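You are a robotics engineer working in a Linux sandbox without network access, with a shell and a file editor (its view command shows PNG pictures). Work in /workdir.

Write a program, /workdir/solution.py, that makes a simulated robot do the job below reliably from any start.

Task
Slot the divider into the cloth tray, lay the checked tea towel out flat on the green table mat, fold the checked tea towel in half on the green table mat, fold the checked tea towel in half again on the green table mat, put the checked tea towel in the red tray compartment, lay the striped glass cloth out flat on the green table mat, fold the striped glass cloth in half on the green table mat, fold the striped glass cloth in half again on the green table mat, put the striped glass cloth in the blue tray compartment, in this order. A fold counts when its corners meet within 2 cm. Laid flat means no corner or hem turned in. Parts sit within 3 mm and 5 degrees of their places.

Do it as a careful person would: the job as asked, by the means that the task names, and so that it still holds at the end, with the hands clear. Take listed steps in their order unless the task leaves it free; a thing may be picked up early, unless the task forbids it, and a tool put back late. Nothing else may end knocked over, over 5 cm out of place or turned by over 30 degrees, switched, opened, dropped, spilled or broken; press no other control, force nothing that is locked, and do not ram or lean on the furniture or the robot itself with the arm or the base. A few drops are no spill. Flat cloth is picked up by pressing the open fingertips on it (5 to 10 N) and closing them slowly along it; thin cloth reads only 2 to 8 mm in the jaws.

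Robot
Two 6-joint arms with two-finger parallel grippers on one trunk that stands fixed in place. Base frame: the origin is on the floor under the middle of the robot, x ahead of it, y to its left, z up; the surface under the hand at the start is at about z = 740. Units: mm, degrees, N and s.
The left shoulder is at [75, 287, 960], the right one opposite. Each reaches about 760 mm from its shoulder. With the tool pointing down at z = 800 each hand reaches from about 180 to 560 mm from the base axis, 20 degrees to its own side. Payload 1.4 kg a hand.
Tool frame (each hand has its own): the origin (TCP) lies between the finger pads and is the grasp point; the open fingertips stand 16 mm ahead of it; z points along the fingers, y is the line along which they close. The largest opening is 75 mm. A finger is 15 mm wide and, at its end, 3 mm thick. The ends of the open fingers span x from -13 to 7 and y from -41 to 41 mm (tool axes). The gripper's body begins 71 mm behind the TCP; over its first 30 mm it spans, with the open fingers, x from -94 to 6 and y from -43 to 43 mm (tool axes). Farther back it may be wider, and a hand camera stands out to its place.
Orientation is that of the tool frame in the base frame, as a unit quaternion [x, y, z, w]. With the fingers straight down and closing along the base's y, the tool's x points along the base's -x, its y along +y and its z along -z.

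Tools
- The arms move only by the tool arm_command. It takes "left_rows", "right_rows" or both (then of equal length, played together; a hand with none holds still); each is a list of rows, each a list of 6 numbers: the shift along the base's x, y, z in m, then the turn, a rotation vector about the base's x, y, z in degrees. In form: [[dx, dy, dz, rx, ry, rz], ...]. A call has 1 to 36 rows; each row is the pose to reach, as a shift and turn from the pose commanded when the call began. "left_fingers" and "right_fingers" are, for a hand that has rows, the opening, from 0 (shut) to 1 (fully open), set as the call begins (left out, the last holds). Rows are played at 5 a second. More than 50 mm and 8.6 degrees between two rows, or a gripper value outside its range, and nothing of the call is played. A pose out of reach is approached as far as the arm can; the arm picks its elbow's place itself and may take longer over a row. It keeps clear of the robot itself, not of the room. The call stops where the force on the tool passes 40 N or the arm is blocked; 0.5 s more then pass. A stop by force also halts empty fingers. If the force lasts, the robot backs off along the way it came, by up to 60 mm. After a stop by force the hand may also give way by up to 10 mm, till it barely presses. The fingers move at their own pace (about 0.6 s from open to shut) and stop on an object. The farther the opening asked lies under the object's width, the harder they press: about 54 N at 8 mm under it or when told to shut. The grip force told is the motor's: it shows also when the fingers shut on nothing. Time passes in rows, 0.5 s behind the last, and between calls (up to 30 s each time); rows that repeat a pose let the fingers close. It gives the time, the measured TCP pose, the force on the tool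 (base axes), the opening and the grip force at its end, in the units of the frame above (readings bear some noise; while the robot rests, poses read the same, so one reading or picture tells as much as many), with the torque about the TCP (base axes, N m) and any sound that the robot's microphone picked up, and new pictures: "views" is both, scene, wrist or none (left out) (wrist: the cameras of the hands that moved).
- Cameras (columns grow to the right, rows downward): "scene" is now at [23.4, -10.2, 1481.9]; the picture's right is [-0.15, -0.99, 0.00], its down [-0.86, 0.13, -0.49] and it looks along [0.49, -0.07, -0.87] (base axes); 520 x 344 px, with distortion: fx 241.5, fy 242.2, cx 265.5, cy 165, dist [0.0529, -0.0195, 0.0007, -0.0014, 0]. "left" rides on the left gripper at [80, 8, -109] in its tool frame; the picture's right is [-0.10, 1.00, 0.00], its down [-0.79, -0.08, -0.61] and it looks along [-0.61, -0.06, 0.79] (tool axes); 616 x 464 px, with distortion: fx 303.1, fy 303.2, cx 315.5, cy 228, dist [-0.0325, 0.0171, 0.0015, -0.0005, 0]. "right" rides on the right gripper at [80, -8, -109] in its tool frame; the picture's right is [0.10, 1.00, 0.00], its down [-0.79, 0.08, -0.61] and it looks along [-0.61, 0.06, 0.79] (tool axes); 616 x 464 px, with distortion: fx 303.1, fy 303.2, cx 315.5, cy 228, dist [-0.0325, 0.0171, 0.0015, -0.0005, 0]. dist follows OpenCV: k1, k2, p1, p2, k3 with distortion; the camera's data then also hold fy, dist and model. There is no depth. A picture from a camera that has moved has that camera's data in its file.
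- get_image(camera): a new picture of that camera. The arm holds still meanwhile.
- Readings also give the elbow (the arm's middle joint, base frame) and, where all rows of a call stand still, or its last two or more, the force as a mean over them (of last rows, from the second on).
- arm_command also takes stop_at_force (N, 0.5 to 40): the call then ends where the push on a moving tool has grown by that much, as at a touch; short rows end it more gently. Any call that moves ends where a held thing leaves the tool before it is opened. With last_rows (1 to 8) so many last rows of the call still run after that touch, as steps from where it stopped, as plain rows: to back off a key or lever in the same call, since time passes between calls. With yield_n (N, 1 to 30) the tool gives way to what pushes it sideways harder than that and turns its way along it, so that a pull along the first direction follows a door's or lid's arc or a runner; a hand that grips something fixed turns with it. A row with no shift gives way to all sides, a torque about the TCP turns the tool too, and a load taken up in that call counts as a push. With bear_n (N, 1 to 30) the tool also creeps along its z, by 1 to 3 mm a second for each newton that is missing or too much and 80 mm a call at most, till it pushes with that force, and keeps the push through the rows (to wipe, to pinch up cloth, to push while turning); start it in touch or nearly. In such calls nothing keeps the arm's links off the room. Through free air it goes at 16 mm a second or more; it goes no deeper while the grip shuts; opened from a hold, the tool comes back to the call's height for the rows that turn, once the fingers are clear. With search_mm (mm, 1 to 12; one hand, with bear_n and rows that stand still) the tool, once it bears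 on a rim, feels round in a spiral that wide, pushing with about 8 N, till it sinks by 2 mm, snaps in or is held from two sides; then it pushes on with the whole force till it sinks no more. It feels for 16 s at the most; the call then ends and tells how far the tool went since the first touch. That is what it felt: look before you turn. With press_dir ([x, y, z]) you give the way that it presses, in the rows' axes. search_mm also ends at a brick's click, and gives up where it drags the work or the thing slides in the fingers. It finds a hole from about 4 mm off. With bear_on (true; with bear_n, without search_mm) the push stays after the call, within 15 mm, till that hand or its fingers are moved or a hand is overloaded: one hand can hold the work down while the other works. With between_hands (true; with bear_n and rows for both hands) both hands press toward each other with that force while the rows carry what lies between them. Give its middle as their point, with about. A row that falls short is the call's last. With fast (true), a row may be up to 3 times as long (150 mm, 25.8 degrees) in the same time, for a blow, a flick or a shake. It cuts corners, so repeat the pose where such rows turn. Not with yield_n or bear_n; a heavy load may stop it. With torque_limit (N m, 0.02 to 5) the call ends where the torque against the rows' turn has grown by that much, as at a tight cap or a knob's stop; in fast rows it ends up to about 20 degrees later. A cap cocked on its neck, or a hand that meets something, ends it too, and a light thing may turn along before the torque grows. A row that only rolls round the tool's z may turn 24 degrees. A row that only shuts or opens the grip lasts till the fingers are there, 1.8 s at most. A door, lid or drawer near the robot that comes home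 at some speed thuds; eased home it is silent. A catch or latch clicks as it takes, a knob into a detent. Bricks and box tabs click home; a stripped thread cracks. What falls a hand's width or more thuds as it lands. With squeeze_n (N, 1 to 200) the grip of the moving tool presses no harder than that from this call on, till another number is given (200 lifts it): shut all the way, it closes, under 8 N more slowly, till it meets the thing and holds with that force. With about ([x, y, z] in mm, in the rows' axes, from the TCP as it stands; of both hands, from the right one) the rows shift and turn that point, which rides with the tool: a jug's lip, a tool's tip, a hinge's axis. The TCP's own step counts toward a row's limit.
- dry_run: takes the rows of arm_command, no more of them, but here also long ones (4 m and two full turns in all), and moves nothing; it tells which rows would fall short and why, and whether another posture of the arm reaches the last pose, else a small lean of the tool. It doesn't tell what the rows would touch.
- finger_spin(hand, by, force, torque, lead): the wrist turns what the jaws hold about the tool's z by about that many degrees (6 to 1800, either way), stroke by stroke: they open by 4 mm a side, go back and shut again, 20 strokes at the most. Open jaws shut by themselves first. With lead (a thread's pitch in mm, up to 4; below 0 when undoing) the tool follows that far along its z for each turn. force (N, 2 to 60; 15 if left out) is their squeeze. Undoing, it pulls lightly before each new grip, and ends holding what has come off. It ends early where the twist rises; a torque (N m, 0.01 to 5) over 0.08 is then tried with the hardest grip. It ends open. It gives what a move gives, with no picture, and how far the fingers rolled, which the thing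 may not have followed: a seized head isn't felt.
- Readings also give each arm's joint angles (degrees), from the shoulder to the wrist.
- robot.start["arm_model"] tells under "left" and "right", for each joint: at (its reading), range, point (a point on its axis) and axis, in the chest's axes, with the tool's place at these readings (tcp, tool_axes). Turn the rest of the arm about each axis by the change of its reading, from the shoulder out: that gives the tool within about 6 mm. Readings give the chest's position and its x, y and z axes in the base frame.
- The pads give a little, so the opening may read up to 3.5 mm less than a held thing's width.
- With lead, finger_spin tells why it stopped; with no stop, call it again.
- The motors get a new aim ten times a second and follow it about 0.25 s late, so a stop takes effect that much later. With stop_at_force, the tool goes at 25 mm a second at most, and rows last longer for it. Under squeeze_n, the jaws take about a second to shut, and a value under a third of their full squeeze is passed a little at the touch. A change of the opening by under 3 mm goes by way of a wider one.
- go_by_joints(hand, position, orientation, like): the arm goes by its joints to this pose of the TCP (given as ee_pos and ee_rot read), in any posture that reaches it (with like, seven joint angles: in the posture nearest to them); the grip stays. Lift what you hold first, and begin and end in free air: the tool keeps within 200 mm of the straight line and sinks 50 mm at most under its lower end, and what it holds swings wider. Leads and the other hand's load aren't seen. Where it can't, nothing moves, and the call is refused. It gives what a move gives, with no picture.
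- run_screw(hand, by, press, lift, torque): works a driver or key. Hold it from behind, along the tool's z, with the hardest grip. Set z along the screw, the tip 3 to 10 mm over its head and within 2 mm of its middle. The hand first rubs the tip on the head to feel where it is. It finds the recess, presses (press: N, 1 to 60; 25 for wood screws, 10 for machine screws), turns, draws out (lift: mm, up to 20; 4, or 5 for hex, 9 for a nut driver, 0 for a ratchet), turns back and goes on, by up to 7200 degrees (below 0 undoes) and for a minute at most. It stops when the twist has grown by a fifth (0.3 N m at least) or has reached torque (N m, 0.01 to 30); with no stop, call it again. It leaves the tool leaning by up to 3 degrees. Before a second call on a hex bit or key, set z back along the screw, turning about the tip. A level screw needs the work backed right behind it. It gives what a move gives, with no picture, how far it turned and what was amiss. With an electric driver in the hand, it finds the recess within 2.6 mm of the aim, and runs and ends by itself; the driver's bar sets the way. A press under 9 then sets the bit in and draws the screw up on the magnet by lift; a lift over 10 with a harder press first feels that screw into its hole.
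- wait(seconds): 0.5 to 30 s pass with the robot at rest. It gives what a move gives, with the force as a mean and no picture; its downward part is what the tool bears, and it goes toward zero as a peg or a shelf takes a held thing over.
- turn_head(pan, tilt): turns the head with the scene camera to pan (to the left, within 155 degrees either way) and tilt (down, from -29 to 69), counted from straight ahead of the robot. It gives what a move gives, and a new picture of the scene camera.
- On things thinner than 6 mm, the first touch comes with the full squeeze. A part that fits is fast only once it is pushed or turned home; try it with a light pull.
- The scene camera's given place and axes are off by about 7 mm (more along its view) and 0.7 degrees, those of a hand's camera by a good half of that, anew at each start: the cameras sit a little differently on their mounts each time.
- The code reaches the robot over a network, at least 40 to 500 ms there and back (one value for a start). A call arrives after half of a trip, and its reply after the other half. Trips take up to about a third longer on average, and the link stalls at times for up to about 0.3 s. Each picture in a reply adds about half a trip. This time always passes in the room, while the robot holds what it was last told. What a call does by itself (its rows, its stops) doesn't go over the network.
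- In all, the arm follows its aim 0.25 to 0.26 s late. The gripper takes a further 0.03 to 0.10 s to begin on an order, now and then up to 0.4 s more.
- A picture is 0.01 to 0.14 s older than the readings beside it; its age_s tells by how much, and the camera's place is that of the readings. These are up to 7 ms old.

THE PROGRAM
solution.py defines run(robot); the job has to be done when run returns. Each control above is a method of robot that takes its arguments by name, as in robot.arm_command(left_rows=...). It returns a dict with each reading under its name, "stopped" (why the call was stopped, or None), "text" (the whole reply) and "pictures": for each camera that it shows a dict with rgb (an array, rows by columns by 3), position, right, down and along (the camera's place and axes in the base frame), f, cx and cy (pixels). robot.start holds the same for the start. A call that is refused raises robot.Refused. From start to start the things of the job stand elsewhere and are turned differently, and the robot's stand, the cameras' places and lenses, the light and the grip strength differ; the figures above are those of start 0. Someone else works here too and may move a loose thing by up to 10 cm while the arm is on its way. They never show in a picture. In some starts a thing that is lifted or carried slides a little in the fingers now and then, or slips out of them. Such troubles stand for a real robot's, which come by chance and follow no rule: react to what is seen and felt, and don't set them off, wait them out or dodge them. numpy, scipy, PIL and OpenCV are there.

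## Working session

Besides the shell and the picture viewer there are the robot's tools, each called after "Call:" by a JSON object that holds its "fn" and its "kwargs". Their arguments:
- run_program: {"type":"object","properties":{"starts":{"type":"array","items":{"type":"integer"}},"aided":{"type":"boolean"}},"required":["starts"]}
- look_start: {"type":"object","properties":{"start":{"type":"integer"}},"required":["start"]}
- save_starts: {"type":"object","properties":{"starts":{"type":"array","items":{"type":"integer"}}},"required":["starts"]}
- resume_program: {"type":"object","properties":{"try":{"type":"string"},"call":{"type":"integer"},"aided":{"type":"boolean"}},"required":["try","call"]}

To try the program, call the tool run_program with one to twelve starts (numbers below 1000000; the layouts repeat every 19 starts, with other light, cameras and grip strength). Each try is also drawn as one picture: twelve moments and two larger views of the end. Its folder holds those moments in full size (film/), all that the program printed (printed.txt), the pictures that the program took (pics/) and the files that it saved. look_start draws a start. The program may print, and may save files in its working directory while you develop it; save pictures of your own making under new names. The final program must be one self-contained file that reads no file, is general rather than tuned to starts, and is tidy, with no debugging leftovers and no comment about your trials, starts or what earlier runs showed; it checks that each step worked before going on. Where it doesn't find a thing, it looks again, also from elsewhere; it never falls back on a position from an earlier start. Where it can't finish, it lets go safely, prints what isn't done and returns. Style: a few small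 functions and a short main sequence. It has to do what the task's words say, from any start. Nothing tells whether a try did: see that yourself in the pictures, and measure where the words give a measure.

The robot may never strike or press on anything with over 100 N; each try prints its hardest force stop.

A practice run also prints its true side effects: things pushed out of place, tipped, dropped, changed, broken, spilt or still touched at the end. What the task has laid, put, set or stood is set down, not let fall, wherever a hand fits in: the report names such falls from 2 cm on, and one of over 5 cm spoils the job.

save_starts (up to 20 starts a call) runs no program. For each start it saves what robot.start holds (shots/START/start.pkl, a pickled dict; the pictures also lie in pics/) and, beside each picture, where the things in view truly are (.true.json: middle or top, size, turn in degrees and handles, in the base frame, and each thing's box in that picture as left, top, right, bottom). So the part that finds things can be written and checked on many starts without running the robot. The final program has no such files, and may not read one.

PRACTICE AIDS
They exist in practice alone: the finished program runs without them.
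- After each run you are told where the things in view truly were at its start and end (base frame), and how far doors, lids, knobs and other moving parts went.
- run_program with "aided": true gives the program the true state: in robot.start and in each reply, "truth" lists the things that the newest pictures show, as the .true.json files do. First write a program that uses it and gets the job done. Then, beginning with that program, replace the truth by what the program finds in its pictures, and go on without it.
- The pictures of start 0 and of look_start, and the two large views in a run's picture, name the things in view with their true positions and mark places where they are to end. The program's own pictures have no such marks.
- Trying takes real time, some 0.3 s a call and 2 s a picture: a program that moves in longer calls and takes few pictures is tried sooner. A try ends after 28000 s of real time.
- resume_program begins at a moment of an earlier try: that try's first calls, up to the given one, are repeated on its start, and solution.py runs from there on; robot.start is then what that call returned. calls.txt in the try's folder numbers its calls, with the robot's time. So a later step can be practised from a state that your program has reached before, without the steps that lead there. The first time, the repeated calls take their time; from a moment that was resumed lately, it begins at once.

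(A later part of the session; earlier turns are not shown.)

View /workdir/v.png

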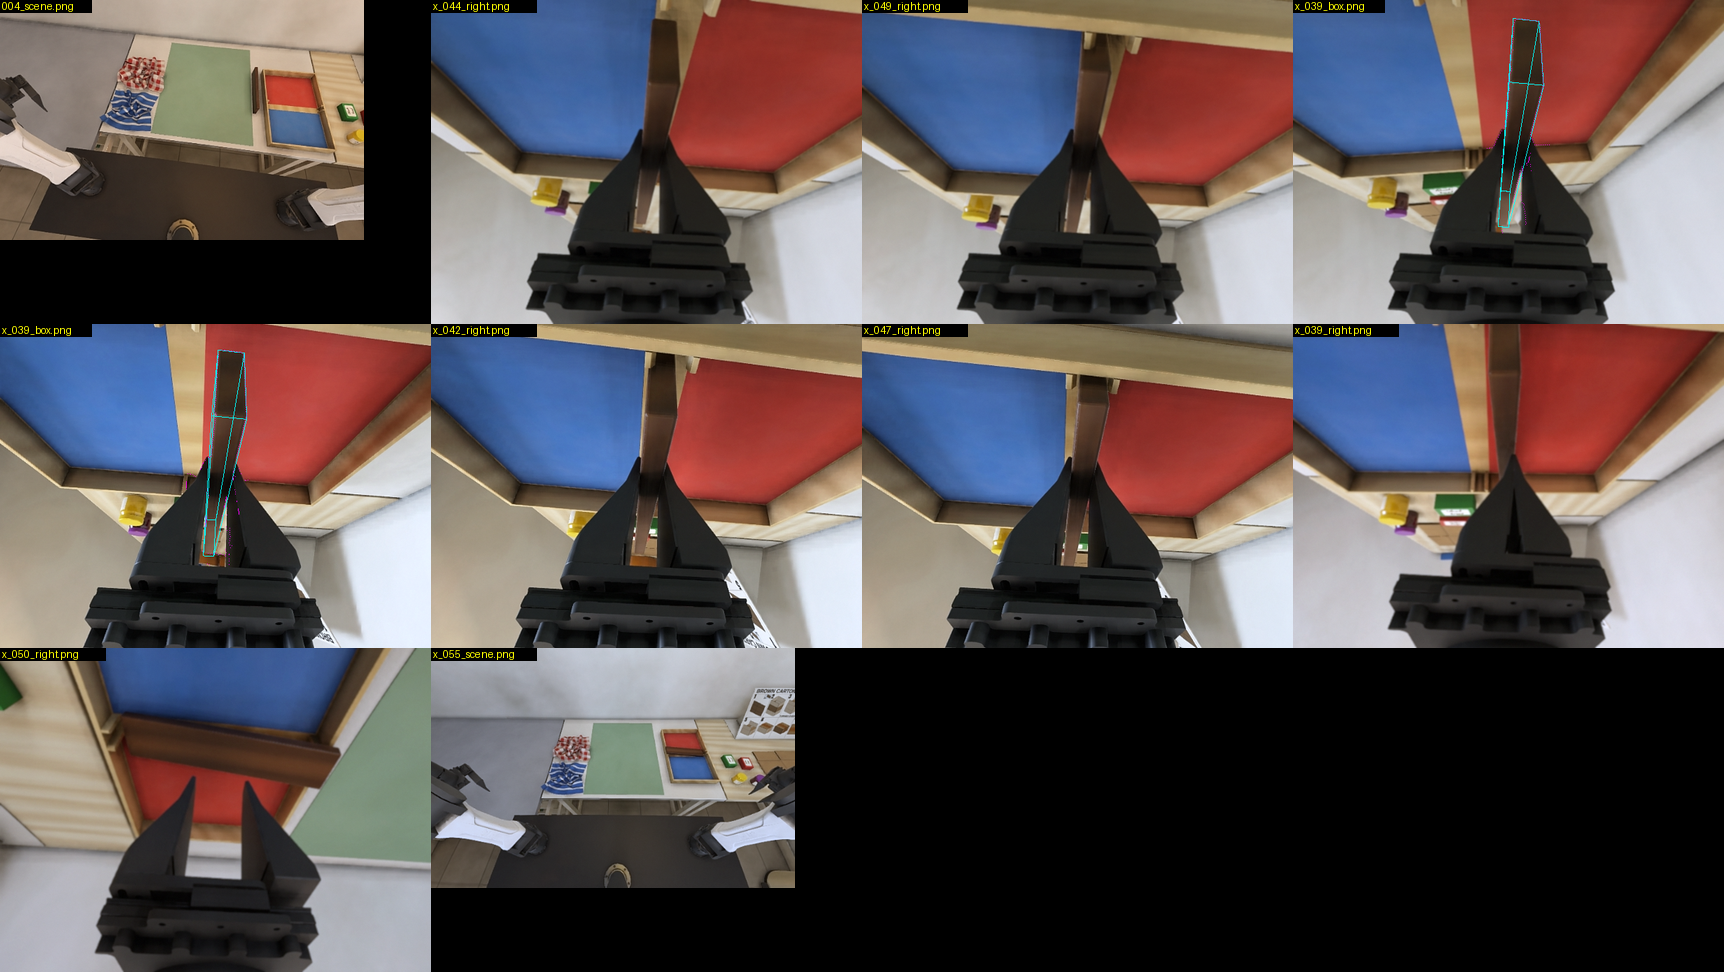

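```bash
cd /workdir; ls; ls dev; cat dev/p1_core.py
```

```text
all_scene.png
dev
pics
runs
shots
solution.py
start0
tab.py
v.png
__pycache__
build.py
cal1.py
cal2.py
cal3.py
cal4.py
cal5.py
cal6.py
cal7.py
dbg.py
e1.py
e2.py
e3.py
e4.py
e5.py
exp.py
full.py
kin.py
last.sh
lib0.py
mont.py
off.py
p1_core.py
p2_divider.py
p3_cloth.py
import cv2
import numpy as np
from scipy import ndimage as ndi
from scipy.optimize import least_squares
from scipy.spatial.transform import Rotation

# Lengths are mm and angles degrees. The frame is the base frame as the head camera sees the mat in it.
TABLE_Z, MAT_Z = 740.0, 741.0
MAT_SIZE = (560.0, 440.0)
TIP = 16.0                                          # fingertips ahead of the TCP
TIP_EDGES = np.array([[7.2, -39, 16], [7.2, 39, 16]])  # what a hand camera sees as the open fingers' points
JOINT_STIFFNESS = np.array([80.0, 80, 80, 10, 10, 10])  # N m per radian
WHITE = 190.0                                       # the table's grey level in a balanced picture
UP = np.array([0.0, 0.0, 1.0])


class Trouble(Exception):
    """A step that could not be done."""


# ---------------------------------------------------------------- geometry

def turn(vector):
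    """Rotation matrix of a rotation vector in degrees."""
    return cv2.Rodrigues(np.radians(np.asarray(vector, float)))[0]


def turn_vector(matrix):
    return Rotation.from_matrix(matrix).as_rotvec(degrees=True)


def unit(vector):
    return np.asarray(vector, float) / (np.linalg.norm(vector) + 1e-9)


def heading(vector):
    return float(np.degrees(np.arctan2(vector[1], vector[0])))


def towards(angle):
    return np.array([np.cos(np.radians(angle)), np.sin(np.radians(angle))])


def left_of(vector):
    return np.array([-vector[1], vector[0]])


def wrap(angle, period=360.0):
    return (angle + period / 2) % period - period / 2


def at(xy, z):
    return np.array([xy[0], xy[1], z], float)


def facing(yaw, lean=0.0):
    """Fingers down and closing across `yaw`, their tips swung towards `yaw` by `lean`."""
    return turn([0, 0, yaw]) @ turn([0, -lean, 0]) @ np.diag([-1.0, 1.0, -1.0])


def between(a, b, share):
    return a[0] + (b[0] - a[0]) * share, turn(turn_vector(b[1] @ a[1].T) * share) @ a[1]


def steps_between(a, b, shift, angle):
    return 1 + int(max(np.linalg.norm(b[0] - a[0]) / shift, np.linalg.norm(turn_vector(b[1] @ a[1].T)) / angle))


def rectangle(centre, yaw, size):
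    """Corners, anticlockwise from the far right one."""
    along, across = towards(yaw) * size[0] / 2, towards(yaw + 90) * size[1] / 2
    return np.array([centre[:2] + a * along + b * across for a, b in ((1, -1), (1, 1), (-1, 1), (-1, -1))])


# ---------------------------------------------------------------- pictures

class View:
    """A picture with its camera; `white` is the colour that this camera gives the table."""

    def __init__(self, picture, white=WHITE):
        self.rgb = np.clip(np.asarray(picture["rgb"]) * (WHITE / white), 0, 255).astype(np.uint8)
        self.place = np.array(picture["position"], float)
        self.axes = Rotation.from_matrix(np.array([picture[k] for k in ("right", "down", "along")]).T).as_matrix()
        self.lens = np.array([[picture["f"], 0, picture["cx"]],
                              [0, picture.get("fy", picture["f"]), picture["cy"]], [0, 0, 1.0]])
        self.dist = np.array(picture.get("dist", np.zeros(5)), float)

    def rays(self, pixels):
        pixels = np.asarray(pixels, float).reshape(-1, 1, 2)
        flat = (cv2.undistortPoints(pixels, self.lens, self.dist) if len(pixels) else pixels).reshape(-1, 2)
        return np.c_[flat, np.ones(len(flat))]

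    def ground(self, pixels, z):
        """Where the pixels' rays meet the level z."""
        rays = self.rays(pixels) @ self.axes.T
        return (self.place + rays * ((z - self.place[2]) / np.minimum(rays[:, 2:], -1e-3)))[:, :2]

    def pixels(self, points):
        local = (np.asarray(points, float).reshape(-1, 3) - self.place) @ self.axes
        x, y = np.clip(local[:, :2] / np.maximum(local[:, 2:], 1.0), -1.6, 1.6).T
        k1, k2, p1, p2, k3 = self.dist
        r2 = x * x + y * y
        radial = 1 + r2 * (k1 + r2 * (k2 + r2 * k3))
        bent = np.c_[x * radial + 2 * p1 * x * y + p2 * (r2 + 2 * x * x), y * radial + p1 * (r2 + 2 * y * y) + 2 * p2 * x * y]
        return bent * np.diag(self.lens)[:2] + self.lens[:2, 2]


class Plan:
    """A picture redrawn as a map of the table."""

    def __init__(self, view, z=MAT_Z + 2, step=2.0, box=(230, 890, -300, 520)):
        self.origin, self.step = np.array([box[0], box[2]], float), step
        self.places = np.stack(np.meshgrid(np.arange(*box[:2], step), np.arange(*box[2:], step), indexing="ij"), -1)
        pixels = view.pixels(np.c_[self.places.reshape(-1, 2), np.full(self.places[..., 0].size, z)])
        self.pixels = pixels.reshape(self.places.shape).astype(np.float32)
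        self.seen = ((self.pixels > 1) & (self.pixels < np.array(view.rgb.shape[1::-1]) - 2)).all(2)
        self.rgb = self.redraw(view.rgb)

    def redraw(self, image):
        return cv2.remap(image, self.pixels, None, cv2.INTER_CUBIC)

    def inside(self, corners, margin=0.0):
        """The cells within an anticlockwise polygon."""
        return np.all([(self.places - a) @ left_of(unit(b - a)) > margin for a, b in zip(corners, np.roll(corners, -1, 0))], 0)

    def border(self, mask):
        contours, _ = cv2.findContours(mask.astype(np.uint8), cv2.RETR_EXTERNAL, cv2.CHAIN_APPROX_NONE)
        return self.origin + self.step * max(contours, key=cv2.contourArea)[:, 0, ::-1]


def remounted(place, axes, shift):
    """A camera pose moved by six numbers in its own axes."""
    return place + axes @ shift[:3], axes @ turn(shift[3:6])


def blobs(mask, least):
    labels, count = ndi.label(mask)
    return np.isin(labels, 1 + np.flatnonzero(np.bincount(labels.ravel(), minlength=count + 1)[1:] >= least))


def is_green(rgb):
    r, g, b = cv2.GaussianBlur(rgb.astype(np.float32), (0, 0), 0.7).transpose(2, 0, 1)
    return (g - (r + b) / 2 > 0.11 * ((r + g + b) / 3 + 15)) & (g > 1.04 * r) & (g > 1.04 * b)


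def dyed(rgb, colour, depth=1.35):
    r, g, b = cv2.GaussianBlur(rgb.astype(np.float32), (0, 0), 0.7).transpose(2, 0, 1) + 8
    return (r > depth * g) & (g < 1.35 * b) if colour == "red" else (b > 1.25 * r) & (b > 1.1 * g)


def outline(rgb, mask, reach=4.0):
    """The mask's border to a fraction of a pixel, its outward normals, and the colours inside and outside."""
    gy, gx = np.gradient(cv2.GaussianBlur(mask.astype(np.float32), (0, 0), 2.0))
    v, u = np.nonzero(mask & ~ndi.binary_erosion(mask, border_value=1))
    normals = -np.c_[gx[v, u], gy[v, u]]
    normals /= np.linalg.norm(normals, axis=1, keepdims=True) + 1e-9
    steps = np.arange(-reach + 0.5, reach + 0.6, 0.5)
    line = np.c_[u, v][:, None] + normals[:, None] * steps[:, None]
    colours = np.stack([ndi.map_coordinates(rgb[..., c].astype(np.float32), [line[..., 1], line[..., 0]], order=1)
                        for c in range(3)], -1)
    inner, outer = colours[:, :3].mean(1), colours[:, -3:].mean(1)
    change = inner - outer
    share = ((colours - outer[:, None]) * change[:, None]).sum(2) / ((change ** 2).sum(1, keepdims=True) + 1e-6)
    points = np.c_[u, v] + normals * (steps[0] - 0.25 + 0.5 * np.clip(share, 0, 1).sum(1))[:, None]
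    keep = (line.min((1, 2)) > 1) & (line.max(1) < np.array(mask.shape[::-1]) - 2).all(1)
    return points[keep], normals[keep], inner[keep], outer[keep]


def straight_run(points, tolerance):
    """Which of the points lie on their best line."""
    pairs = np.random.default_rng(0).integers(len(points), size=(120, 2))
    steps = points[pairs[:, 1]] - points[pairs[:, 0]]
    lengths = np.linalg.norm(steps, axis=1, keepdims=True)
    normals = steps[:, ::-1] * [-1, 1] / (lengths + 1e-12)
    near = (np.abs(((points - points[pairs[:, :1]]) * normals[:, None]).sum(2)) < tolerance) & (lengths > 0)
    return near[near.sum(1).argmax()]


def side_lines(view, points, normals, z, yaw, least=40):
    """Sorts border pixels to the sides of a level rectangle; gives (side, ray) for two points of each side."""
    if len(points) < least:
        return []
    ground = view.ground(points, z)
    outward = (view.ground(points + normals[:, ::-1] * [1, -1], z) - ground)[:, ::-1] * [1, -1]
    outward *= np.sign((outward * (view.ground(points + normals, z) - ground)).sum(1, keepdims=True))
    sides = np.round((np.degrees(np.arctan2(outward[:, 1], outward[:, 0])) - yaw) / 90).astype(int) % 4
    found = []
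    for side in range(4):
        flat = view.rays(points)[sides == side, :2]
        if len(flat) >= least and len(flat := flat[straight_run(flat, 0.8 / view.lens[0, 0])]) >= least:
            _, spread, axes = np.linalg.svd(flat - flat.mean(0), full_matrices=False)
            found += [(side, np.r_[flat.mean(0) + end * axes[0] * spread[0] / len(flat) ** 0.5, 1]) for end in (-1, 1)]
    return found


def line_errors(place, axes, lines, corners, z):
    """How far, in about pixels, the sighted sides lie from those of a level rectangle."""
    if not lines:
        return np.zeros(0)
    sides, rays = np.array([side for side, _ in lines]), np.array([ray for _, ray in lines])
    corners = np.c_[corners, np.full(4, z)] - place
    planes = np.cross(corners[sides], corners[(sides + 1) % 4]) @ axes
    return 300 * (planes * rays).sum(1) / np.hypot(planes[:, 0], planes[:, 1])


def mat_border(view):
    """Where the mat meets the bare table: pixels, outward normals and the table's colours."""
    points, normals, inner, outer = outline(view.rgb, blobs(ndi.binary_opening(is_green(view.rgb), iterations=2), 600))
    table = (outer.min(1) > 0.9 * inner[:, 1]) & (np.ptp(outer, axis=1) < 0.33 * outer.max(1))
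    return points[table], normals[table], outer[table]


def mat_lines(view, yaw):
    return side_lines(view, *mat_border(view)[:2], MAT_Z, yaw)


def table_colour(views):
    return np.percentile(np.vstack([mat_border(view)[2] for view in views]), 60, axis=0)


def finger_points(rgb, guesses):
    """The points of the two dark fingers near the guessed pixels."""
    found = []
    for u, v in guesses.astype(int):
        patch = cv2.resize(rgb[v - 35:v + 35, u - 35:u + 35, 1].astype(np.float32), None, fx=4, fy=4,
                           interpolation=cv2.INTER_CUBIC)
        labels, _ = ndi.label(patch < (np.percentile(patch, 4) + np.median(patch)) / 2)
        if not labels[-1].any():
            return None
        rows, columns = np.nonzero(labels == np.bincount(labels[-1][labels[-1] > 0]).argmax())
        point = rows < rows.min() + 12
        found.append([u - 35.4 + columns[point].mean() / 4, v - 37.4 + rows[point].mean() / 4])
    return np.array(found)


# ---------------------------------------------------------------- arms

class Arm:
    """Kinematics of one arm, and the gap between its readings and where it truly is."""

    JOINTS = [0, 1, 3, 4, 5, 6]
    # Joint offsets, sag of joints 2 to 4, shift of the foot, shift and turn of the camera: expected value and spread.
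    USUAL = np.array([0, 0, 0, 0, 0, 0, 0.04, 0.08, 0.25, 0, 0, 0, 0, 0, 0, 0, 0, 0])
    SPREAD = np.array([1, 1, 1, 3, 2.5, 3.5, 0.02, 0.04, 0.15, 14, 12, 4, 4, 4, 8, 0.4, 0.4, 0.4])

    def __init__(self, side, start):
        model, chest = start["arm_model"][side], np.array(start["chest position"])
        self.side, self.sign = side, 1 if side == "left" else -1
        self.zero, self.limits = np.array(model["at"])[self.JOINTS], np.array(model["range"])[self.JOINTS]
        self.axes = np.array([unit(model["axis"][j]) for j in self.JOINTS])
        self.points, self.tcp = np.array(model["point"])[self.JOINTS] + chest, model["tcp"] + chest
        self.tool = Rotation.from_matrix(np.array(model["tool_axes"]).T).as_matrix()
        self.errors = self.USUAL.copy()
        self.read(start)
        self.told = self.reading       # the commanded pose, in the readings' terms
        self.aim = self.pose           # the true pose that it stands for
        self.push = 0.0
        camera = View(start["pictures"][side])
        self.mount = self.reading[1].T @ (camera.place - self.reading[0]), self.reading[1].T @ camera.axes

    def read(self, reply):
        self.reading = (np.array(reply[self.side + "_ee_pos"], float),
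                        Rotation.from_quat(reply[self.side + "_ee_rot"]).as_matrix())
        self.joints = np.array(reply[self.side + "_joint angles"], float)[self.JOINTS]
        self.force, self.width = np.array(reply[self.side + "_contact_force"]), reply[self.side + "_width"]

    def chain(self, joints):
        """Tool place and axes, and each joint's point and axis."""
        axes, shift, points, pins = np.eye(3), np.zeros(3), [], []
        for point, axis, angle in zip(self.points, self.axes, joints - self.zero):
            points.append(axes @ point + shift)
            pins.append(axes @ axis)
            step = turn(axis * angle)
            shift, axes = shift + axes @ (point - step @ point), axes @ step
        return axes @ self.tcp + shift, axes @ self.tool, np.array(points), np.array(pins)

    def bearing(self, place):
        return heading(place[:2] - self.points[0, :2])

    def solve(self, place, axes):
        """Joint angles for a pose, and whether they reach it with room to spare."""
        joints = np.array([self.bearing(place) * self.axes[0, 2], 30, 80, 50, 90, 0])
        joints[5] = wrap(heading(axes[:, 1]) - 90 - self.bearing(place)) * np.sign(self.chain(joints)[3][5, 2])
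        for _ in range(25):
            here, tool, points, pins = self.chain(joints)
            miss = np.r_[place - here, 200 * cv2.Rodrigues(axes @ tool.T)[0].ravel()]
            if np.linalg.norm(miss) < 0.2:
                return joints, joints[2] > 22
            slopes = np.vstack([np.cross(pins, here - points).T, 200 * pins.T])
            step = np.degrees(np.linalg.solve(slopes.T @ slopes + 25 * np.eye(6), slopes.T @ miss))
            joints = np.clip(joints + step * min(1, 25 / np.abs(step).max()), self.limits[:, 0] + 3, self.limits[:, 1] - 3)
        return joints, False

    def gap(self, joints, errors=None):
        """The turn and shift that take read places to true ones in this posture."""
        errors = self.errors if errors is None else errors
        place, axes, points, pins = self.chain(joints)
        weights = [(1.5, (points[1] + points[2]) / 2), (1.0, (points[2] + points[3]) / 2),
                   (0.5, points[4]), (0.4, points[5]), (0.6, points[5] + 40 * axes[:, 2])]
        bent = joints + errors[:6]
        for j in (1, 2, 3):
            moment = sum(mass * (centre - points[j]) for mass, centre in weights[j - 1:])
            bent[j] += errors[5 + j] * 0.00981 * (pins[j, 1] * moment[0] - pins[j, 0] * moment[1])
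        true_place, true_axes, _, _ = self.chain(bent)
        rotation = true_axes @ axes.T
        return rotation, true_place + errors[9:12] - rotation @ place

    @property
    def pose(self):
        """Where the tool truly is."""
        rotation, shift = self.gap(self.joints)
        return rotation @ self.reading[0] + shift, rotation @ self.reading[1]

    def command(self, place, axes, push=0.0):
        """The pose to tell for a true pose; `push` (N) preloads the soft joints straight down."""
        told = place, axes
        for _ in range(2):
            joints, reached = self.solve(*told)
            rotation, shift = self.gap(joints)
            told = rotation.T @ (place - shift), rotation.T @ axes
        if push:
            here, tool, points, pins = self.chain(joints)
            torques = np.cross(pins, here - points) @ (-push * UP) / 1000
            there, sprung, _, _ = self.chain(joints + np.degrees(torques / JOINT_STIFFNESS))
            told = told[0] + there - here, sprung @ tool.T @ told[1]
        return told

    def reaches(self, place, axes):
        return self.solve(*self.command(place, axes))[1]

    def leaned(self, place, axes):
        """The axes, with the fingers swung away from the shoulder as far as the place needs."""
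        pivot = np.r_[towards(self.bearing(place) - 90), 0]
        return next((tried for lean in range(0, 72, 4) if self.reaches(place, tried := turn(lean * pivot) @ axes)), axes)

    def camera(self, view, joints, errors=None):
        rotation, shift = self.gap(joints, errors)
        errors = self.errors if errors is None else errors
        return remounted(rotation @ view.place + shift, rotation @ view.axes, errors[12:])

    def calibrate(self, sightings, mat):
        """Fits the errors to (view, joints, mat lines) sightings and to the fingers in them; gives the misfit."""
        view = sightings[0][0]
        local = (TIP_EDGES - self.mount[0]) @ self.mount[1]
        steady = np.percentile([s[0].rgb for s in sightings], 75, axis=0)
        seen = finger_points(steady, view.pixels(view.place + local @ view.axes.T))
        if seen is None:
            return np.inf

        def misfit(scaled):
            errors = self.USUAL + scaled * self.SPREAD
            tips = (local - errors[12:15]) @ turn(errors[15:])
            return np.concatenate([line_errors(*self.camera(v, q, errors), lines, mat, MAT_Z) for v, q, lines in sightings]
                                  + [600 * (tips / tips[:, 2:] - view.rays(seen))[:, :2].ravel(), scaled])

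        fit = least_squares(misfit, least_squares(misfit, np.zeros(18), max_nfev=8).x, loss="soft_l1", f_scale=2, max_nfev=12)
        self.errors = self.USUAL + fit.x * self.SPREAD
        return np.median(np.abs(fit.fun[:-22]))


class Rig:
    """The robot with its calibration: takes and gives true poses."""

    def __init__(self, robot):
        self.robot = robot
        self.left, self.right = self.arms = Arm("left", robot.start), Arm("right", robot.start)
        self.head_shift, self.whites = np.zeros(6), {}
        self.mat = None

    def take(self, reply):
        for arm in self.arms:
            arm.read(reply)
        return reply

    def look(self, arm=None):
        """A new picture from a hand, or from the head."""
        name = arm.side if arm else "scene"
        view = View(self.robot.get_image(camera=name)["pictures"][name], self.whites[name])
        view.place, view.axes = arm.camera(view, arm.joints) if arm else remounted(view.place, view.axes, self.head_shift)
        DBG.view(self, name, view)  #DBG
        return view

    def rows(self, paths, speed):
        """Commanded poses, five a second, along straight legs that all the given hands finish together."""
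        rows, ends = {arm: [arm.told] for arm in paths}, {}
        legs = {arm: [(*arm.aim, arm.push)] + [(*pose, 0.0)[:3] for pose in path] for arm, path in paths.items()}
        for k in range(1, max(map(len, legs.values()))):
            spans = {arm: (leg[k - 1], leg[k]) for arm, leg in legs.items() if k < len(leg)}
            pieces = max(steps_between(a, b, 90, 32) for a, b in spans.values())
            for share in np.arange(1, pieces + 1) / pieces:
                goals = {arm: rows[arm][-1] for arm in paths}
                for arm, (a, b) in spans.items():
                    place, axes = between(a, b, share)
                    ends[arm] = place, arm.leaned(place, axes), a[2] + (b[2] - a[2]) * share
                    goals[arm] = arm.command(*ends[arm])
                count = max(steps_between(rows[arm][-1], goals[arm], min(speed / 5, 48), 8) for arm in paths)
                for arm in paths:
                    rows[arm] += [between(rows[arm][-1], goals[arm], s / count) for s in range(1, count + 1)]
        return rows, ends

    def move(self, paths, speed=200.0, hold=0, fingers=None, **options):
        """Plays {arm: [(place, axes[, push]), ...]} together. Gives None, or why the robot stopped."""
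        rows, ends = self.rows(paths, speed)
        rows = {arm: poses[1:] + poses[-1:] * hold for arm, poses in rows.items()}
        for first in range(0, max(map(len, rows.values())), 36):
            call = {arm.side + "_fingers": float(np.clip(mm / 75, 0, 1)) for arm, mm in (fingers or {}).items()}
            for arm, poses in rows.items():
                call[arm.side + "_rows"] = [np.r_[(p - arm.told[0]) / 1000, turn_vector(a @ arm.told[1].T)].tolist()
                                            for p, a in poses[first:first + 36]]
            reply = self.take(self.robot.arm_command(**call, **options))
            stop = reply["stopped"] or ("out of reach" in reply["text"] and "out of reach")
            for arm, poses in rows.items():
                arm.told = poses[first:first + 36][-1]
                if stop:
                    arm.told, arm.aim, arm.push = arm.reading, arm.pose, 0.0
                elif arm in ends:
                    arm.aim, arm.push = ends[arm][:2], ends[arm][2]
            DBG.moved(self, paths, reply)  #DBG
            if stop:
                return stop
        return None

    def grip(self, fingers, squeeze=200, rows=1):
        """Sets {arm: opening} with the hands standing still."""
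        return self.move({arm: [] for arm in fingers}, hold=rows, fingers=fingers, squeeze_n=squeeze)

    def jump(self, arm, place, axes):
        """Goes through free air by the joints, which also renews the commanded pose."""
        axes = arm.leaned(place, axes)
        told = arm.command(place, axes)
        try:
            reply = self.take(self.robot.go_by_joints(hand=arm.side, position=told[0].tolist(),
                                                      orientation=Rotation.from_matrix(told[1]).as_quat().tolist()))
        except self.robot.Refused:
            return self.move({arm: [(place, axes)]})
        arm.told, arm.aim = (arm.reading, arm.pose) if reply["stopped"] else (told, (place, axes))
        arm.push = 0.0
        DBG.moved(self, [arm], reply)  #DBG
        return reply["stopped"]

    def park(self, arms=None, wide=False):
        """Takes the hands up and aside, out of the head's view of the mat (wide: of the whole table)."""
        paths = {}
        for arm in arms or self.arms:
            bearing = arm.sign * (55 if wide else 12)
            place = at(arm.points[0, :2] + 270 * towards(bearing), 960)
            rise = arm.aim[0] + UP * max(0.0, 850 - arm.aim[0][2])
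            paths[arm] = [(rise, arm.aim[1]), (place, facing(bearing))]
        return self.move(paths, speed=240, hold=1)


def find_mat(rig):
    """Finds the mat, and corrects the head camera's pose by it."""
    for pan, tilt in ((0, 58), (-8, 54), (8, 62)):
        view = View(rig.take(rig.robot.turn_head(pan=pan, tilt=tilt))["pictures"]["scene"])
        rows, columns = np.nonzero(blobs(ndi.binary_opening(is_green(view.rgb), iterations=2), 3000))
        if len(rows) == 0:
            continue
        centre, _, angle = cv2.minAreaRect(view.ground(np.c_[columns, rows], MAT_Z).astype(np.float32))
        lines = mat_lines(view, wrap(angle, 90))
        if len(lines) < 8:
            continue

        def misfit(x):
            seen = line_errors(*remounted(view.place, view.axes, x[3:]), lines, rectangle(x, x[2], MAT_SIZE), MAT_Z)
            return np.r_[seen / 0.3, x[3:] / [7, 7, 14, 0.7, 0.7, 0.7]]

        fit = least_squares(misfit, np.r_[centre, wrap(angle, 90), np.zeros(6)])
        DBG.say("mat", fit.x, fit.fun[:8])  #DBG
        if np.abs(fit.fun).max() < 6:
            rig.mat_centre, rig.mat_yaw, rig.head_shift = fit.x[:2], fit.x[2], fit.x[3:]
            rig.mat, rig.whites["scene"] = rectangle(rig.mat_centre, rig.mat_yaw, MAT_SIZE), table_colour([view])
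            return
    raise Trouble("the green mat is not to be seen")


def calibrate(rig, arm):
    """Looks at the mat's edges from several poses to learn where the hand truly is."""
    poses = [(-320, 90, 930, -15, 0), (-290, -10, 900, -60, 0), (-250, 170, 860, -45, 0), (-240, -60, 840, 10, 0),
             (-130, 130, 870, -95, 0), (-40, 160, 850, -20, 22), (-70, 20, 880, -55, 30), (-250, 120, 1040, -30, 20)]
    sightings = []
    for attempt in range(2):
        for ahead, aside, z, yaw, lean in poses:
            place = rig.mat_centre + ahead * towards(rig.mat_yaw) + arm.sign * aside * towards(rig.mat_yaw + 90)
            rig.jump(arm, at(place, z + 25 * attempt), facing(rig.mat_yaw + arm.sign * yaw, lean))
            rig.take(rig.robot.wait(seconds=0.5))
            view = View(rig.robot.get_image(camera=arm.side)["pictures"][arm.side])
            sightings.append((view, arm.joints, mat_lines(view, rig.mat_yaw)))
        misfit = arm.calibrate(sightings, rig.mat)
        arm.aim = arm.pose
        DBG.say("cal", arm.side, misfit, arm.errors, [len(s[2]) // 2 for s in sightings])  #DBG
        DBG.keep("cal_" + arm.side, [(v.__dict__, q, l) for v, q, l in sightings])  #DBG
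        if misfit < 2.5 and sum(len(s[2]) for s in sightings) >= 24:
            rig.whites[arm.side] = table_colour([s[0] for s in sightings])
            return
    raise Trouble(f"the {arm.side} hand cannot tell its place from the mat")


def search(rig, finder, name, arm):
    """What the finder makes of the head's picture, or else of the hand's from several places."""
    for place in (None, None, (250, 250, 1030), (330, 100, 1030), (250, 400, 1030)):
        if place:
            rig.move({arm: [(np.array(place) * [1.0, arm.sign, 1.0], facing(0, -8))]}, hold=2)
        found = finder(rig.look(arm if place else None))
        if found is not None:
            return found
        if not place:
            rig.park(wide=True)
    raise Trouble(f"the {name} is not to be seen")
```

```bash
cd /workdir; cat dev/p2_divider.py; cat dev/p3_cloth.py
```

```text
# ---------------------------------------------------------------- tray and divider

FLOOR_Z, RIM_Z = 746.0, 780.0
TRAY_INSIDE = (378.0, 238.0)
FLOOR_SIZE, FLOOR_AT = (173.0, 234.0), {"red": 100.5, "blue": -100.5}
DIVIDER = np.array([236.0, 14.0, 52.0])
BOX = np.array([[x, y, z] for x in (-0.5, 0.5) for y in (-0.5, 0.5) for z in (-0.5, 0.5)])


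def beyond(view, rays, corners):
    """By about how many pixels the rays pass outside the convex body with these corners."""
    local = (corners - view.place) @ view.axes
    planes = np.cross(local[:, None], local).reshape(-1, 3)
    planes = planes[((planes @ local.T).max(1) < 1e-3) & planes.any(1)]
    return 300 * (rays @ planes.T / np.hypot(planes[:, 0], planes[:, 1])).max(1)


def fit_pose(misfit, pose, spread):
    """The pose near the given one that fits best, and its points' median misfit."""
    def errors(x, scale):
        misses = misfit(*remounted(*pose, x * spread))
        return np.r_[np.sign(misses) * scale * np.sqrt(np.log1p((misses / scale) ** 2) * 40 / len(misses)), x]

    x = np.zeros(6)
    for scale in (12, 4, 1.5):
        x = least_squares(errors, x, args=(scale,), max_nfev=15).x
    pose = remounted(*pose, x * spread)
    return pose, np.median(np.abs(misfit(*pose)))


def thinned(points, count=250):
    return points[::len(points) // count + 1]


def fit_tray(view, guess, colours=("red", "blue"), divider=None):
    """The tray's pose (middle of its floor) from where its coloured floors meet wood, or None."""
    rays = {}
    for colour in colours:
        points, _, _, outer = outline(view.rgb, blobs(ndi.binary_opening(dyed(view.rgb, colour, 2.1), iterations=2), 300))
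        keep = np.linalg.norm(view.ground(points, FLOOR_Z) - (guess[0] + guess[1][:, 0] * FLOOR_AT[colour])[:2], axis=1) < 175
        if divider:
            keep &= beyond(view, view.rays(points), divider[0] + BOX * DIVIDER @ divider[1].T) > 9
        rays[colour] = view.rays(thinned(points[keep & (outer[:, 1] > 1.15 * outer[:, 2])]))
    if sum(map(len, rays.values())) < 60:
        return None

    def misfit(place, axes):
        rim = place + (BOX[::2] * [*TRAY_INSIDE, 0] + UP * (RIM_Z - FLOOR_Z)) @ axes.T
        floors = {c: place + (BOX[::2] * [*FLOOR_SIZE, 0] + [FLOOR_AT[c], 0, 0]) @ axes.T for c in rays}
        return np.concatenate([np.maximum(beyond(view, rays[c], floors[c]), beyond(view, rays[c], rim)) for c in rays])

    pose, miss = fit_pose(misfit, guess, np.array([10, 10, 1.5, 0.3, 0.3, 3]))
    DBG.say("tray", pose[0], turn_vector(pose[1]), miss)  #DBG
    return pose if miss < 1.5 else None


def spot_tray(view, yaw, colours=("red", "blue")):
    plan, middles = Plan(view, FLOOR_Z, box=(250, 890, -640, -100)), []
    for colour in colours:
        plain = ndi.distance_transform_edt(dyed(plan.rgb, colour, 1.9) & plan.seen) * plan.step > 35
        if not plain.any():
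            return None
        middles.append(plan.places[plain].mean(0))
    yaw = heading(middles[0] - middles[1]) if len(middles) == 2 else yaw
    middle = np.mean([m - FLOOR_AT[c] * towards(yaw) for c, m in zip(colours, middles)], 0)
    return fit_tray(view, (at(middle, FLOOR_Z), turn([0, 0, yaw])), colours)


def is_dark_wood(rgb):
    r, g, b = cv2.GaussianBlur(rgb.astype(np.float32), (0, 0), 0.8).transpose(2, 0, 1) + 2
    return (g < 85) & (r > 1.02 * g) & (r < 2 * g) & (r > 1.22 * b) & (g > b)


def off_tray(view, rays, tray):
    shell = tray[0] + (BOX * [TRAY_INSIDE[0] + 12, TRAY_INSIDE[1] + 12, RIM_Z - TABLE_Z] + 14 * UP) @ tray[1].T
    return beyond(view, rays, shell) > 1.5


def fit_divider(view, guess, spread, tray=None):
    """The divider's pose (its middle) from its dark outline, leaving out what may be the tray's wall; or None."""
    points, _, inner, outer = outline(view.rgb, blobs(ndi.binary_opening(is_dark_wood(view.rgb)), 60), 3.0)
    if len(points) < 40:
        return None
    rays = view.rays(points)
    near = np.abs(beyond(view, rays, guess[0] + BOX * DIVIDER @ guess[1].T)) < 4 + 4500 / np.linalg.norm(guess[0] - view.place)
    rays = thinned(rays[near & (outer.max(1) > 1.25 * inner.max(1)) & (tray is None or off_tray(view, rays, tray))])
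    if len(rays) < 40:
        return None
    pose, miss = fit_pose(lambda place, axes: beyond(view, rays, place + BOX * DIVIDER @ axes.T), guess, np.array(spread))
    DBG.say("divider", pose[0], heading(pose[1][:, 0]), pose[1][2, :2] * 57.3, miss, len(rays))  #DBG
    DBG.box(view, rays, pose[0] + BOX * DIVIDER @ pose[1].T)  #DBG
    return pose if miss < 1 + 300 / np.linalg.norm(pose[0] - view.place) else None


def spot_divider(view, tray):
    """The divider where it stands outside the tray."""
    z = TABLE_Z + DIVIDER[2] / 2
    plan = Plan(view, z, 3.0, (280, 880, -600, 200))
    free = off_tray(view, view.rays(plan.pixels), tray).reshape(plan.seen.shape)
    dark = plan.redraw(is_dark_wood(view.rgb).astype(np.float32)) * free
    cells, best = np.stack(np.mgrid[-52:53, -52:53], -1) * plan.step, (0.35, None, None)
    for yaw in range(-90, 90, 2):
        along, across = np.abs(cells @ towards(yaw)), np.abs(cells @ towards(yaw + 90))
        bar, ring = (along < 130) & (across < 13), (along < 150) & (across < 30)
        score = cv2.filter2D(dark, -1, bar / bar.sum() - 0.5 * (ring & ~bar) / (ring & ~bar).sum())
        if score.max() > best[0]:
            best = score.max(), plan.places.reshape(-1, 2)[score.argmax()], yaw
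    DBG.say("bar", best)  #DBG
    return None if best[1] is None else fit_divider(view, (at(best[1], z), turn([0, 0, best[2]])), [8, 8, 0, 0, 0, 3], tray)


# How the hand holds the divider: from above, near the end that its camera sees.
HOLD = np.array([-62.0, 0.0, 19.0]), facing(0, 20)


def joined(pose, relative):
    return pose[0] + pose[1] @ relative[0], pose[1] @ relative[1]


def inverse(pose):
    return -pose[1].T @ pose[0], pose[1].T


def raised(pose, height):
    return pose[0] + height * UP, pose[1]


def take_divider(rig, tray, divider):
    """Grips the divider; gives its pose, or None."""
    arm = rig.right
    for back, height in ((35, 60), (18, 36)):
        rig.move({arm: [joined(divider, (HOLD[0] + [-back, 0, height], HOLD[1]))]}, hold=2, fingers={arm: 34}, squeeze_n=200)
        divider = fit_divider(rig.look(arm), divider, [8, 8, 0, 0, 0, 3], tray)
        if divider is None:
            return None
    if rig.move({arm: [raised(joined(divider, HOLD), 28), joined(divider, HOLD)]}, speed=60, hold=1):
        return None
    rig.grip({arm: 0}, rows=3)
    return divider if 9 < arm.width < 17 else None


def slot_pose(tray, along=0.0, across=0.0, lift=0.0, tilt=0.0, swing=0.0):
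    """A pose of the divider, counted from its seat at the lower corner of the end by the mat."""
    seat, corner = tray[1] @ turn([0, 0, -90]), DIVIDER * [0.5, 0, 0.5]
    axes = seat @ turn([0, 0, swing]) @ turn([0, -tilt, 0])
    return tray[0] + seat @ [along - corner[0], across, lift] + axes @ corner, axes


def slot_state(tray, pose):
    """The five numbers of slot_pose for a pose of the divider."""
    place, axes = joined(inverse(slot_pose(tray)), pose)
    corner = DIVIDER * [0.5, 0, 0.5]
    return np.r_[place + corner - axes @ corner, np.degrees(np.arcsin(axes[2, 0])), heading(axes[:, 0])]


def wiggle(start, end, swing, rows=18):
    """Slot states from start to end, with a swing about them that dies away."""
    return [np.add(start, np.subtract(end, start) * min(1, 1.3 * k / rows)) + np.multiply(swing, np.sin(k * 1.05) * min(1, (rows - k) / 6))
            for k in range(1, rows + 1)]


def insert_divider(rig, tray):
    """Sets one end of the held divider into its slot, draws it to the wall and lowers the other end."""
    arm, held, rim = rig.right, inverse(HOLD), RIM_Z - FLOOR_Z

    def go(states, **options):
        stop = rig.move({arm: [joined(slot_pose(tray, *state), inverse(held)) for state in states]}, **options)
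        DBG.say("slot", np.array(states[-1], float), slot_state(tray, joined(arm.pose, held)))  #DBG
        return np.full(5, np.inf) if stop else slot_state(tray, joined(arm.pose, held))

    rig.move({arm: [raised(arm.aim, max(5.0, RIM_Z + 63 - arm.aim[0][2]))]}, speed=80)
    if arm.width < 9 or np.isinf(go([(14, 32, rim + 14, 6, 0)], speed=120, hold=2)[0]):
        return False
    view = rig.look(arm)
    held = joined(inverse(arm.pose), fit_divider(view, joined(arm.pose, held), [6, 1, 1, 0, 0, 0.5]) or joined(arm.pose, held))
    tray = fit_tray(view, tray, divider=joined(arm.pose, held)) or tray
    DBG.say("held", joined(HOLD, held)[0], turn_vector(joined(HOLD, held)[1]))  #DBG
    go([(9, 0, rim + 12, 6, 0)], speed=60)
    for short, width in ((9, 4), (13, 7), (24, 4)):
        if go(wiggle((short, 0, rim + 4, 6, 0), (short, 0, 20, 6, 0), (0, width, 0, 0, 0)))[2] < 27:
            break
    else:
        return False
    rig.look(arm)  #DBG
    go(wiggle((short, 0, 20, 6, 0), (-8, 0, 20, 6, 0), (0, short / 5, 0, 0, 0), 12))
    if not go(wiggle((-7, 0, 20, 6, 0), (-7, 0, 14, 0, 0), (0, 0, 0, 0, 1.5)))[3] < 3:
        go(wiggle((-9, 0, 14, 0, 0), (-9, 0, 14, 0, 0), (0, 0, 0, 0, 3)))
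    state = go([(0, 0, -7, 0, 0)], speed=30, hold=2)
    rig.look(arm)  #DBG
    return state[2] < 9 and state[2] + np.radians(state[3]) * DIVIDER[0] < 16


def divider_is_seated(rig, tray):
    arm = rig.right
    rig.move({arm: [(at(tray[0][:2] - [40, 0], 880), facing(0, 12))]}, hold=2)
    view = rig.look(arm)
    tray = fit_tray(view, tray, divider=slot_pose(tray)) or tray
    seen = fit_divider(view, slot_pose(tray), [0, 0, 5, 0, 3, 0])
    return seen is not None and abs(seen[0][2] - slot_pose(tray)[0][2]) < 7 and abs(seen[1][2, 0]) < 0.03


def slot_divider(rig):
    arm = rig.right
    for _ in range(5):
        tray = search(rig, lambda view: spot_tray(view, rig.mat_yaw), "tray", arm)
        stand = take_divider(rig, tray, search(rig, lambda view: spot_divider(view, tray), "divider", arm))
        if stand and not any(insert_divider(rig, tray) for _ in range(3) if arm.width > 9) and arm.width > 9:
            rig.move({arm: [raised(arm.aim, 40), raised(joined(stand, HOLD), 60), raised(joined(stand, HOLD), -2)]}, speed=80, hold=2)
        rig.grip({arm: 34})
        rig.move({arm: [raised(arm.aim, 60)]})
        seated = stand and divider_is_seated(rig, tray)
        rig.park(wide=True)
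        if seated:
            return
    raise Trouble("the divider would not go into its slot")
# ---------------------------------------------------------------- seeing cloth

def closed(mask, radius):
    return ndi.distance_transform_edt(ndi.distance_transform_edt(~mask) <= radius) > radius


def cloth_mask(plan, mat, colour):
    """The cloth of that colour: on the mat all that is not green, beside it what its pattern spans."""
    beside_tray = (plan.places - mat[0]) @ unit(mat[1] - mat[0]) > 3
    own = blobs(dyed(plan.rgb, colour) & beside_tray, 60 / plan.step ** 2)
    other = blobs(dyed(plan.rgb, "blue" if colour == "red" else "red") & beside_tray, 60 / plan.step ** 2)
    mask = closed(own, 24 / plan.step) | plan.inside(mat, 4) & ~is_green(plan.rgb) & plan.seen
    if other.any():
        mask &= ndi.distance_transform_edt(~own) < ndi.distance_transform_edt(~other)
    labels, count = ndi.label(ndi.binary_opening(mask, iterations=2))
    votes = np.bincount(labels[own], minlength=count + 2)[1:]
    return ndi.binary_fill_holes(labels == 1 + votes.argmax()) if votes.max() * plan.step ** 2 > 1500 else None


def four_corners(border):
    """The widest quadrangle within a border, anticlockwise, with blurred corners sharpened."""
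    hull = cv2.convexHull(border.astype(np.float32))[:, 0].astype(float)
    cross = hull[:, None, 0] * hull[:, 1] - hull[:, None, 1] * hull[:, 0]
    areas = cross[:, :, None] + cross[None] + cross.T[:, None]
    i, j = np.unravel_index(np.ptp(areas, axis=2).argmax(), cross.shape)
    corners = hull[[i, areas[i, j].argmin(), j, areas[i, j].argmax()]]
    sharp = corners.copy()
    for k, corner in enumerate(corners):
        distances, lines = np.linalg.norm(border - corner, axis=1), []
        sides = [unit(corners[(k + turn_by) % 4] - corner) for turn_by in (-1, 1)]
        for side, other in (sides, sides[::-1]):
            run = border[(distances > 10) & (distances < 45) & ((border - corner) @ (side - other) > 0)]
            if len(run) > 5:
                normal = np.linalg.svd(run - run.mean(0))[2][1]
                lines.append(np.r_[normal, normal @ run.mean(0)])
        if len(lines) == 2:
            meeting = np.linalg.lstsq(np.array(lines)[:, :2], np.array(lines)[:, 2], rcond=None)[0]
            if np.linalg.norm(meeting - corner) < 8:
                sharp[k] = meeting
    return sharp
```

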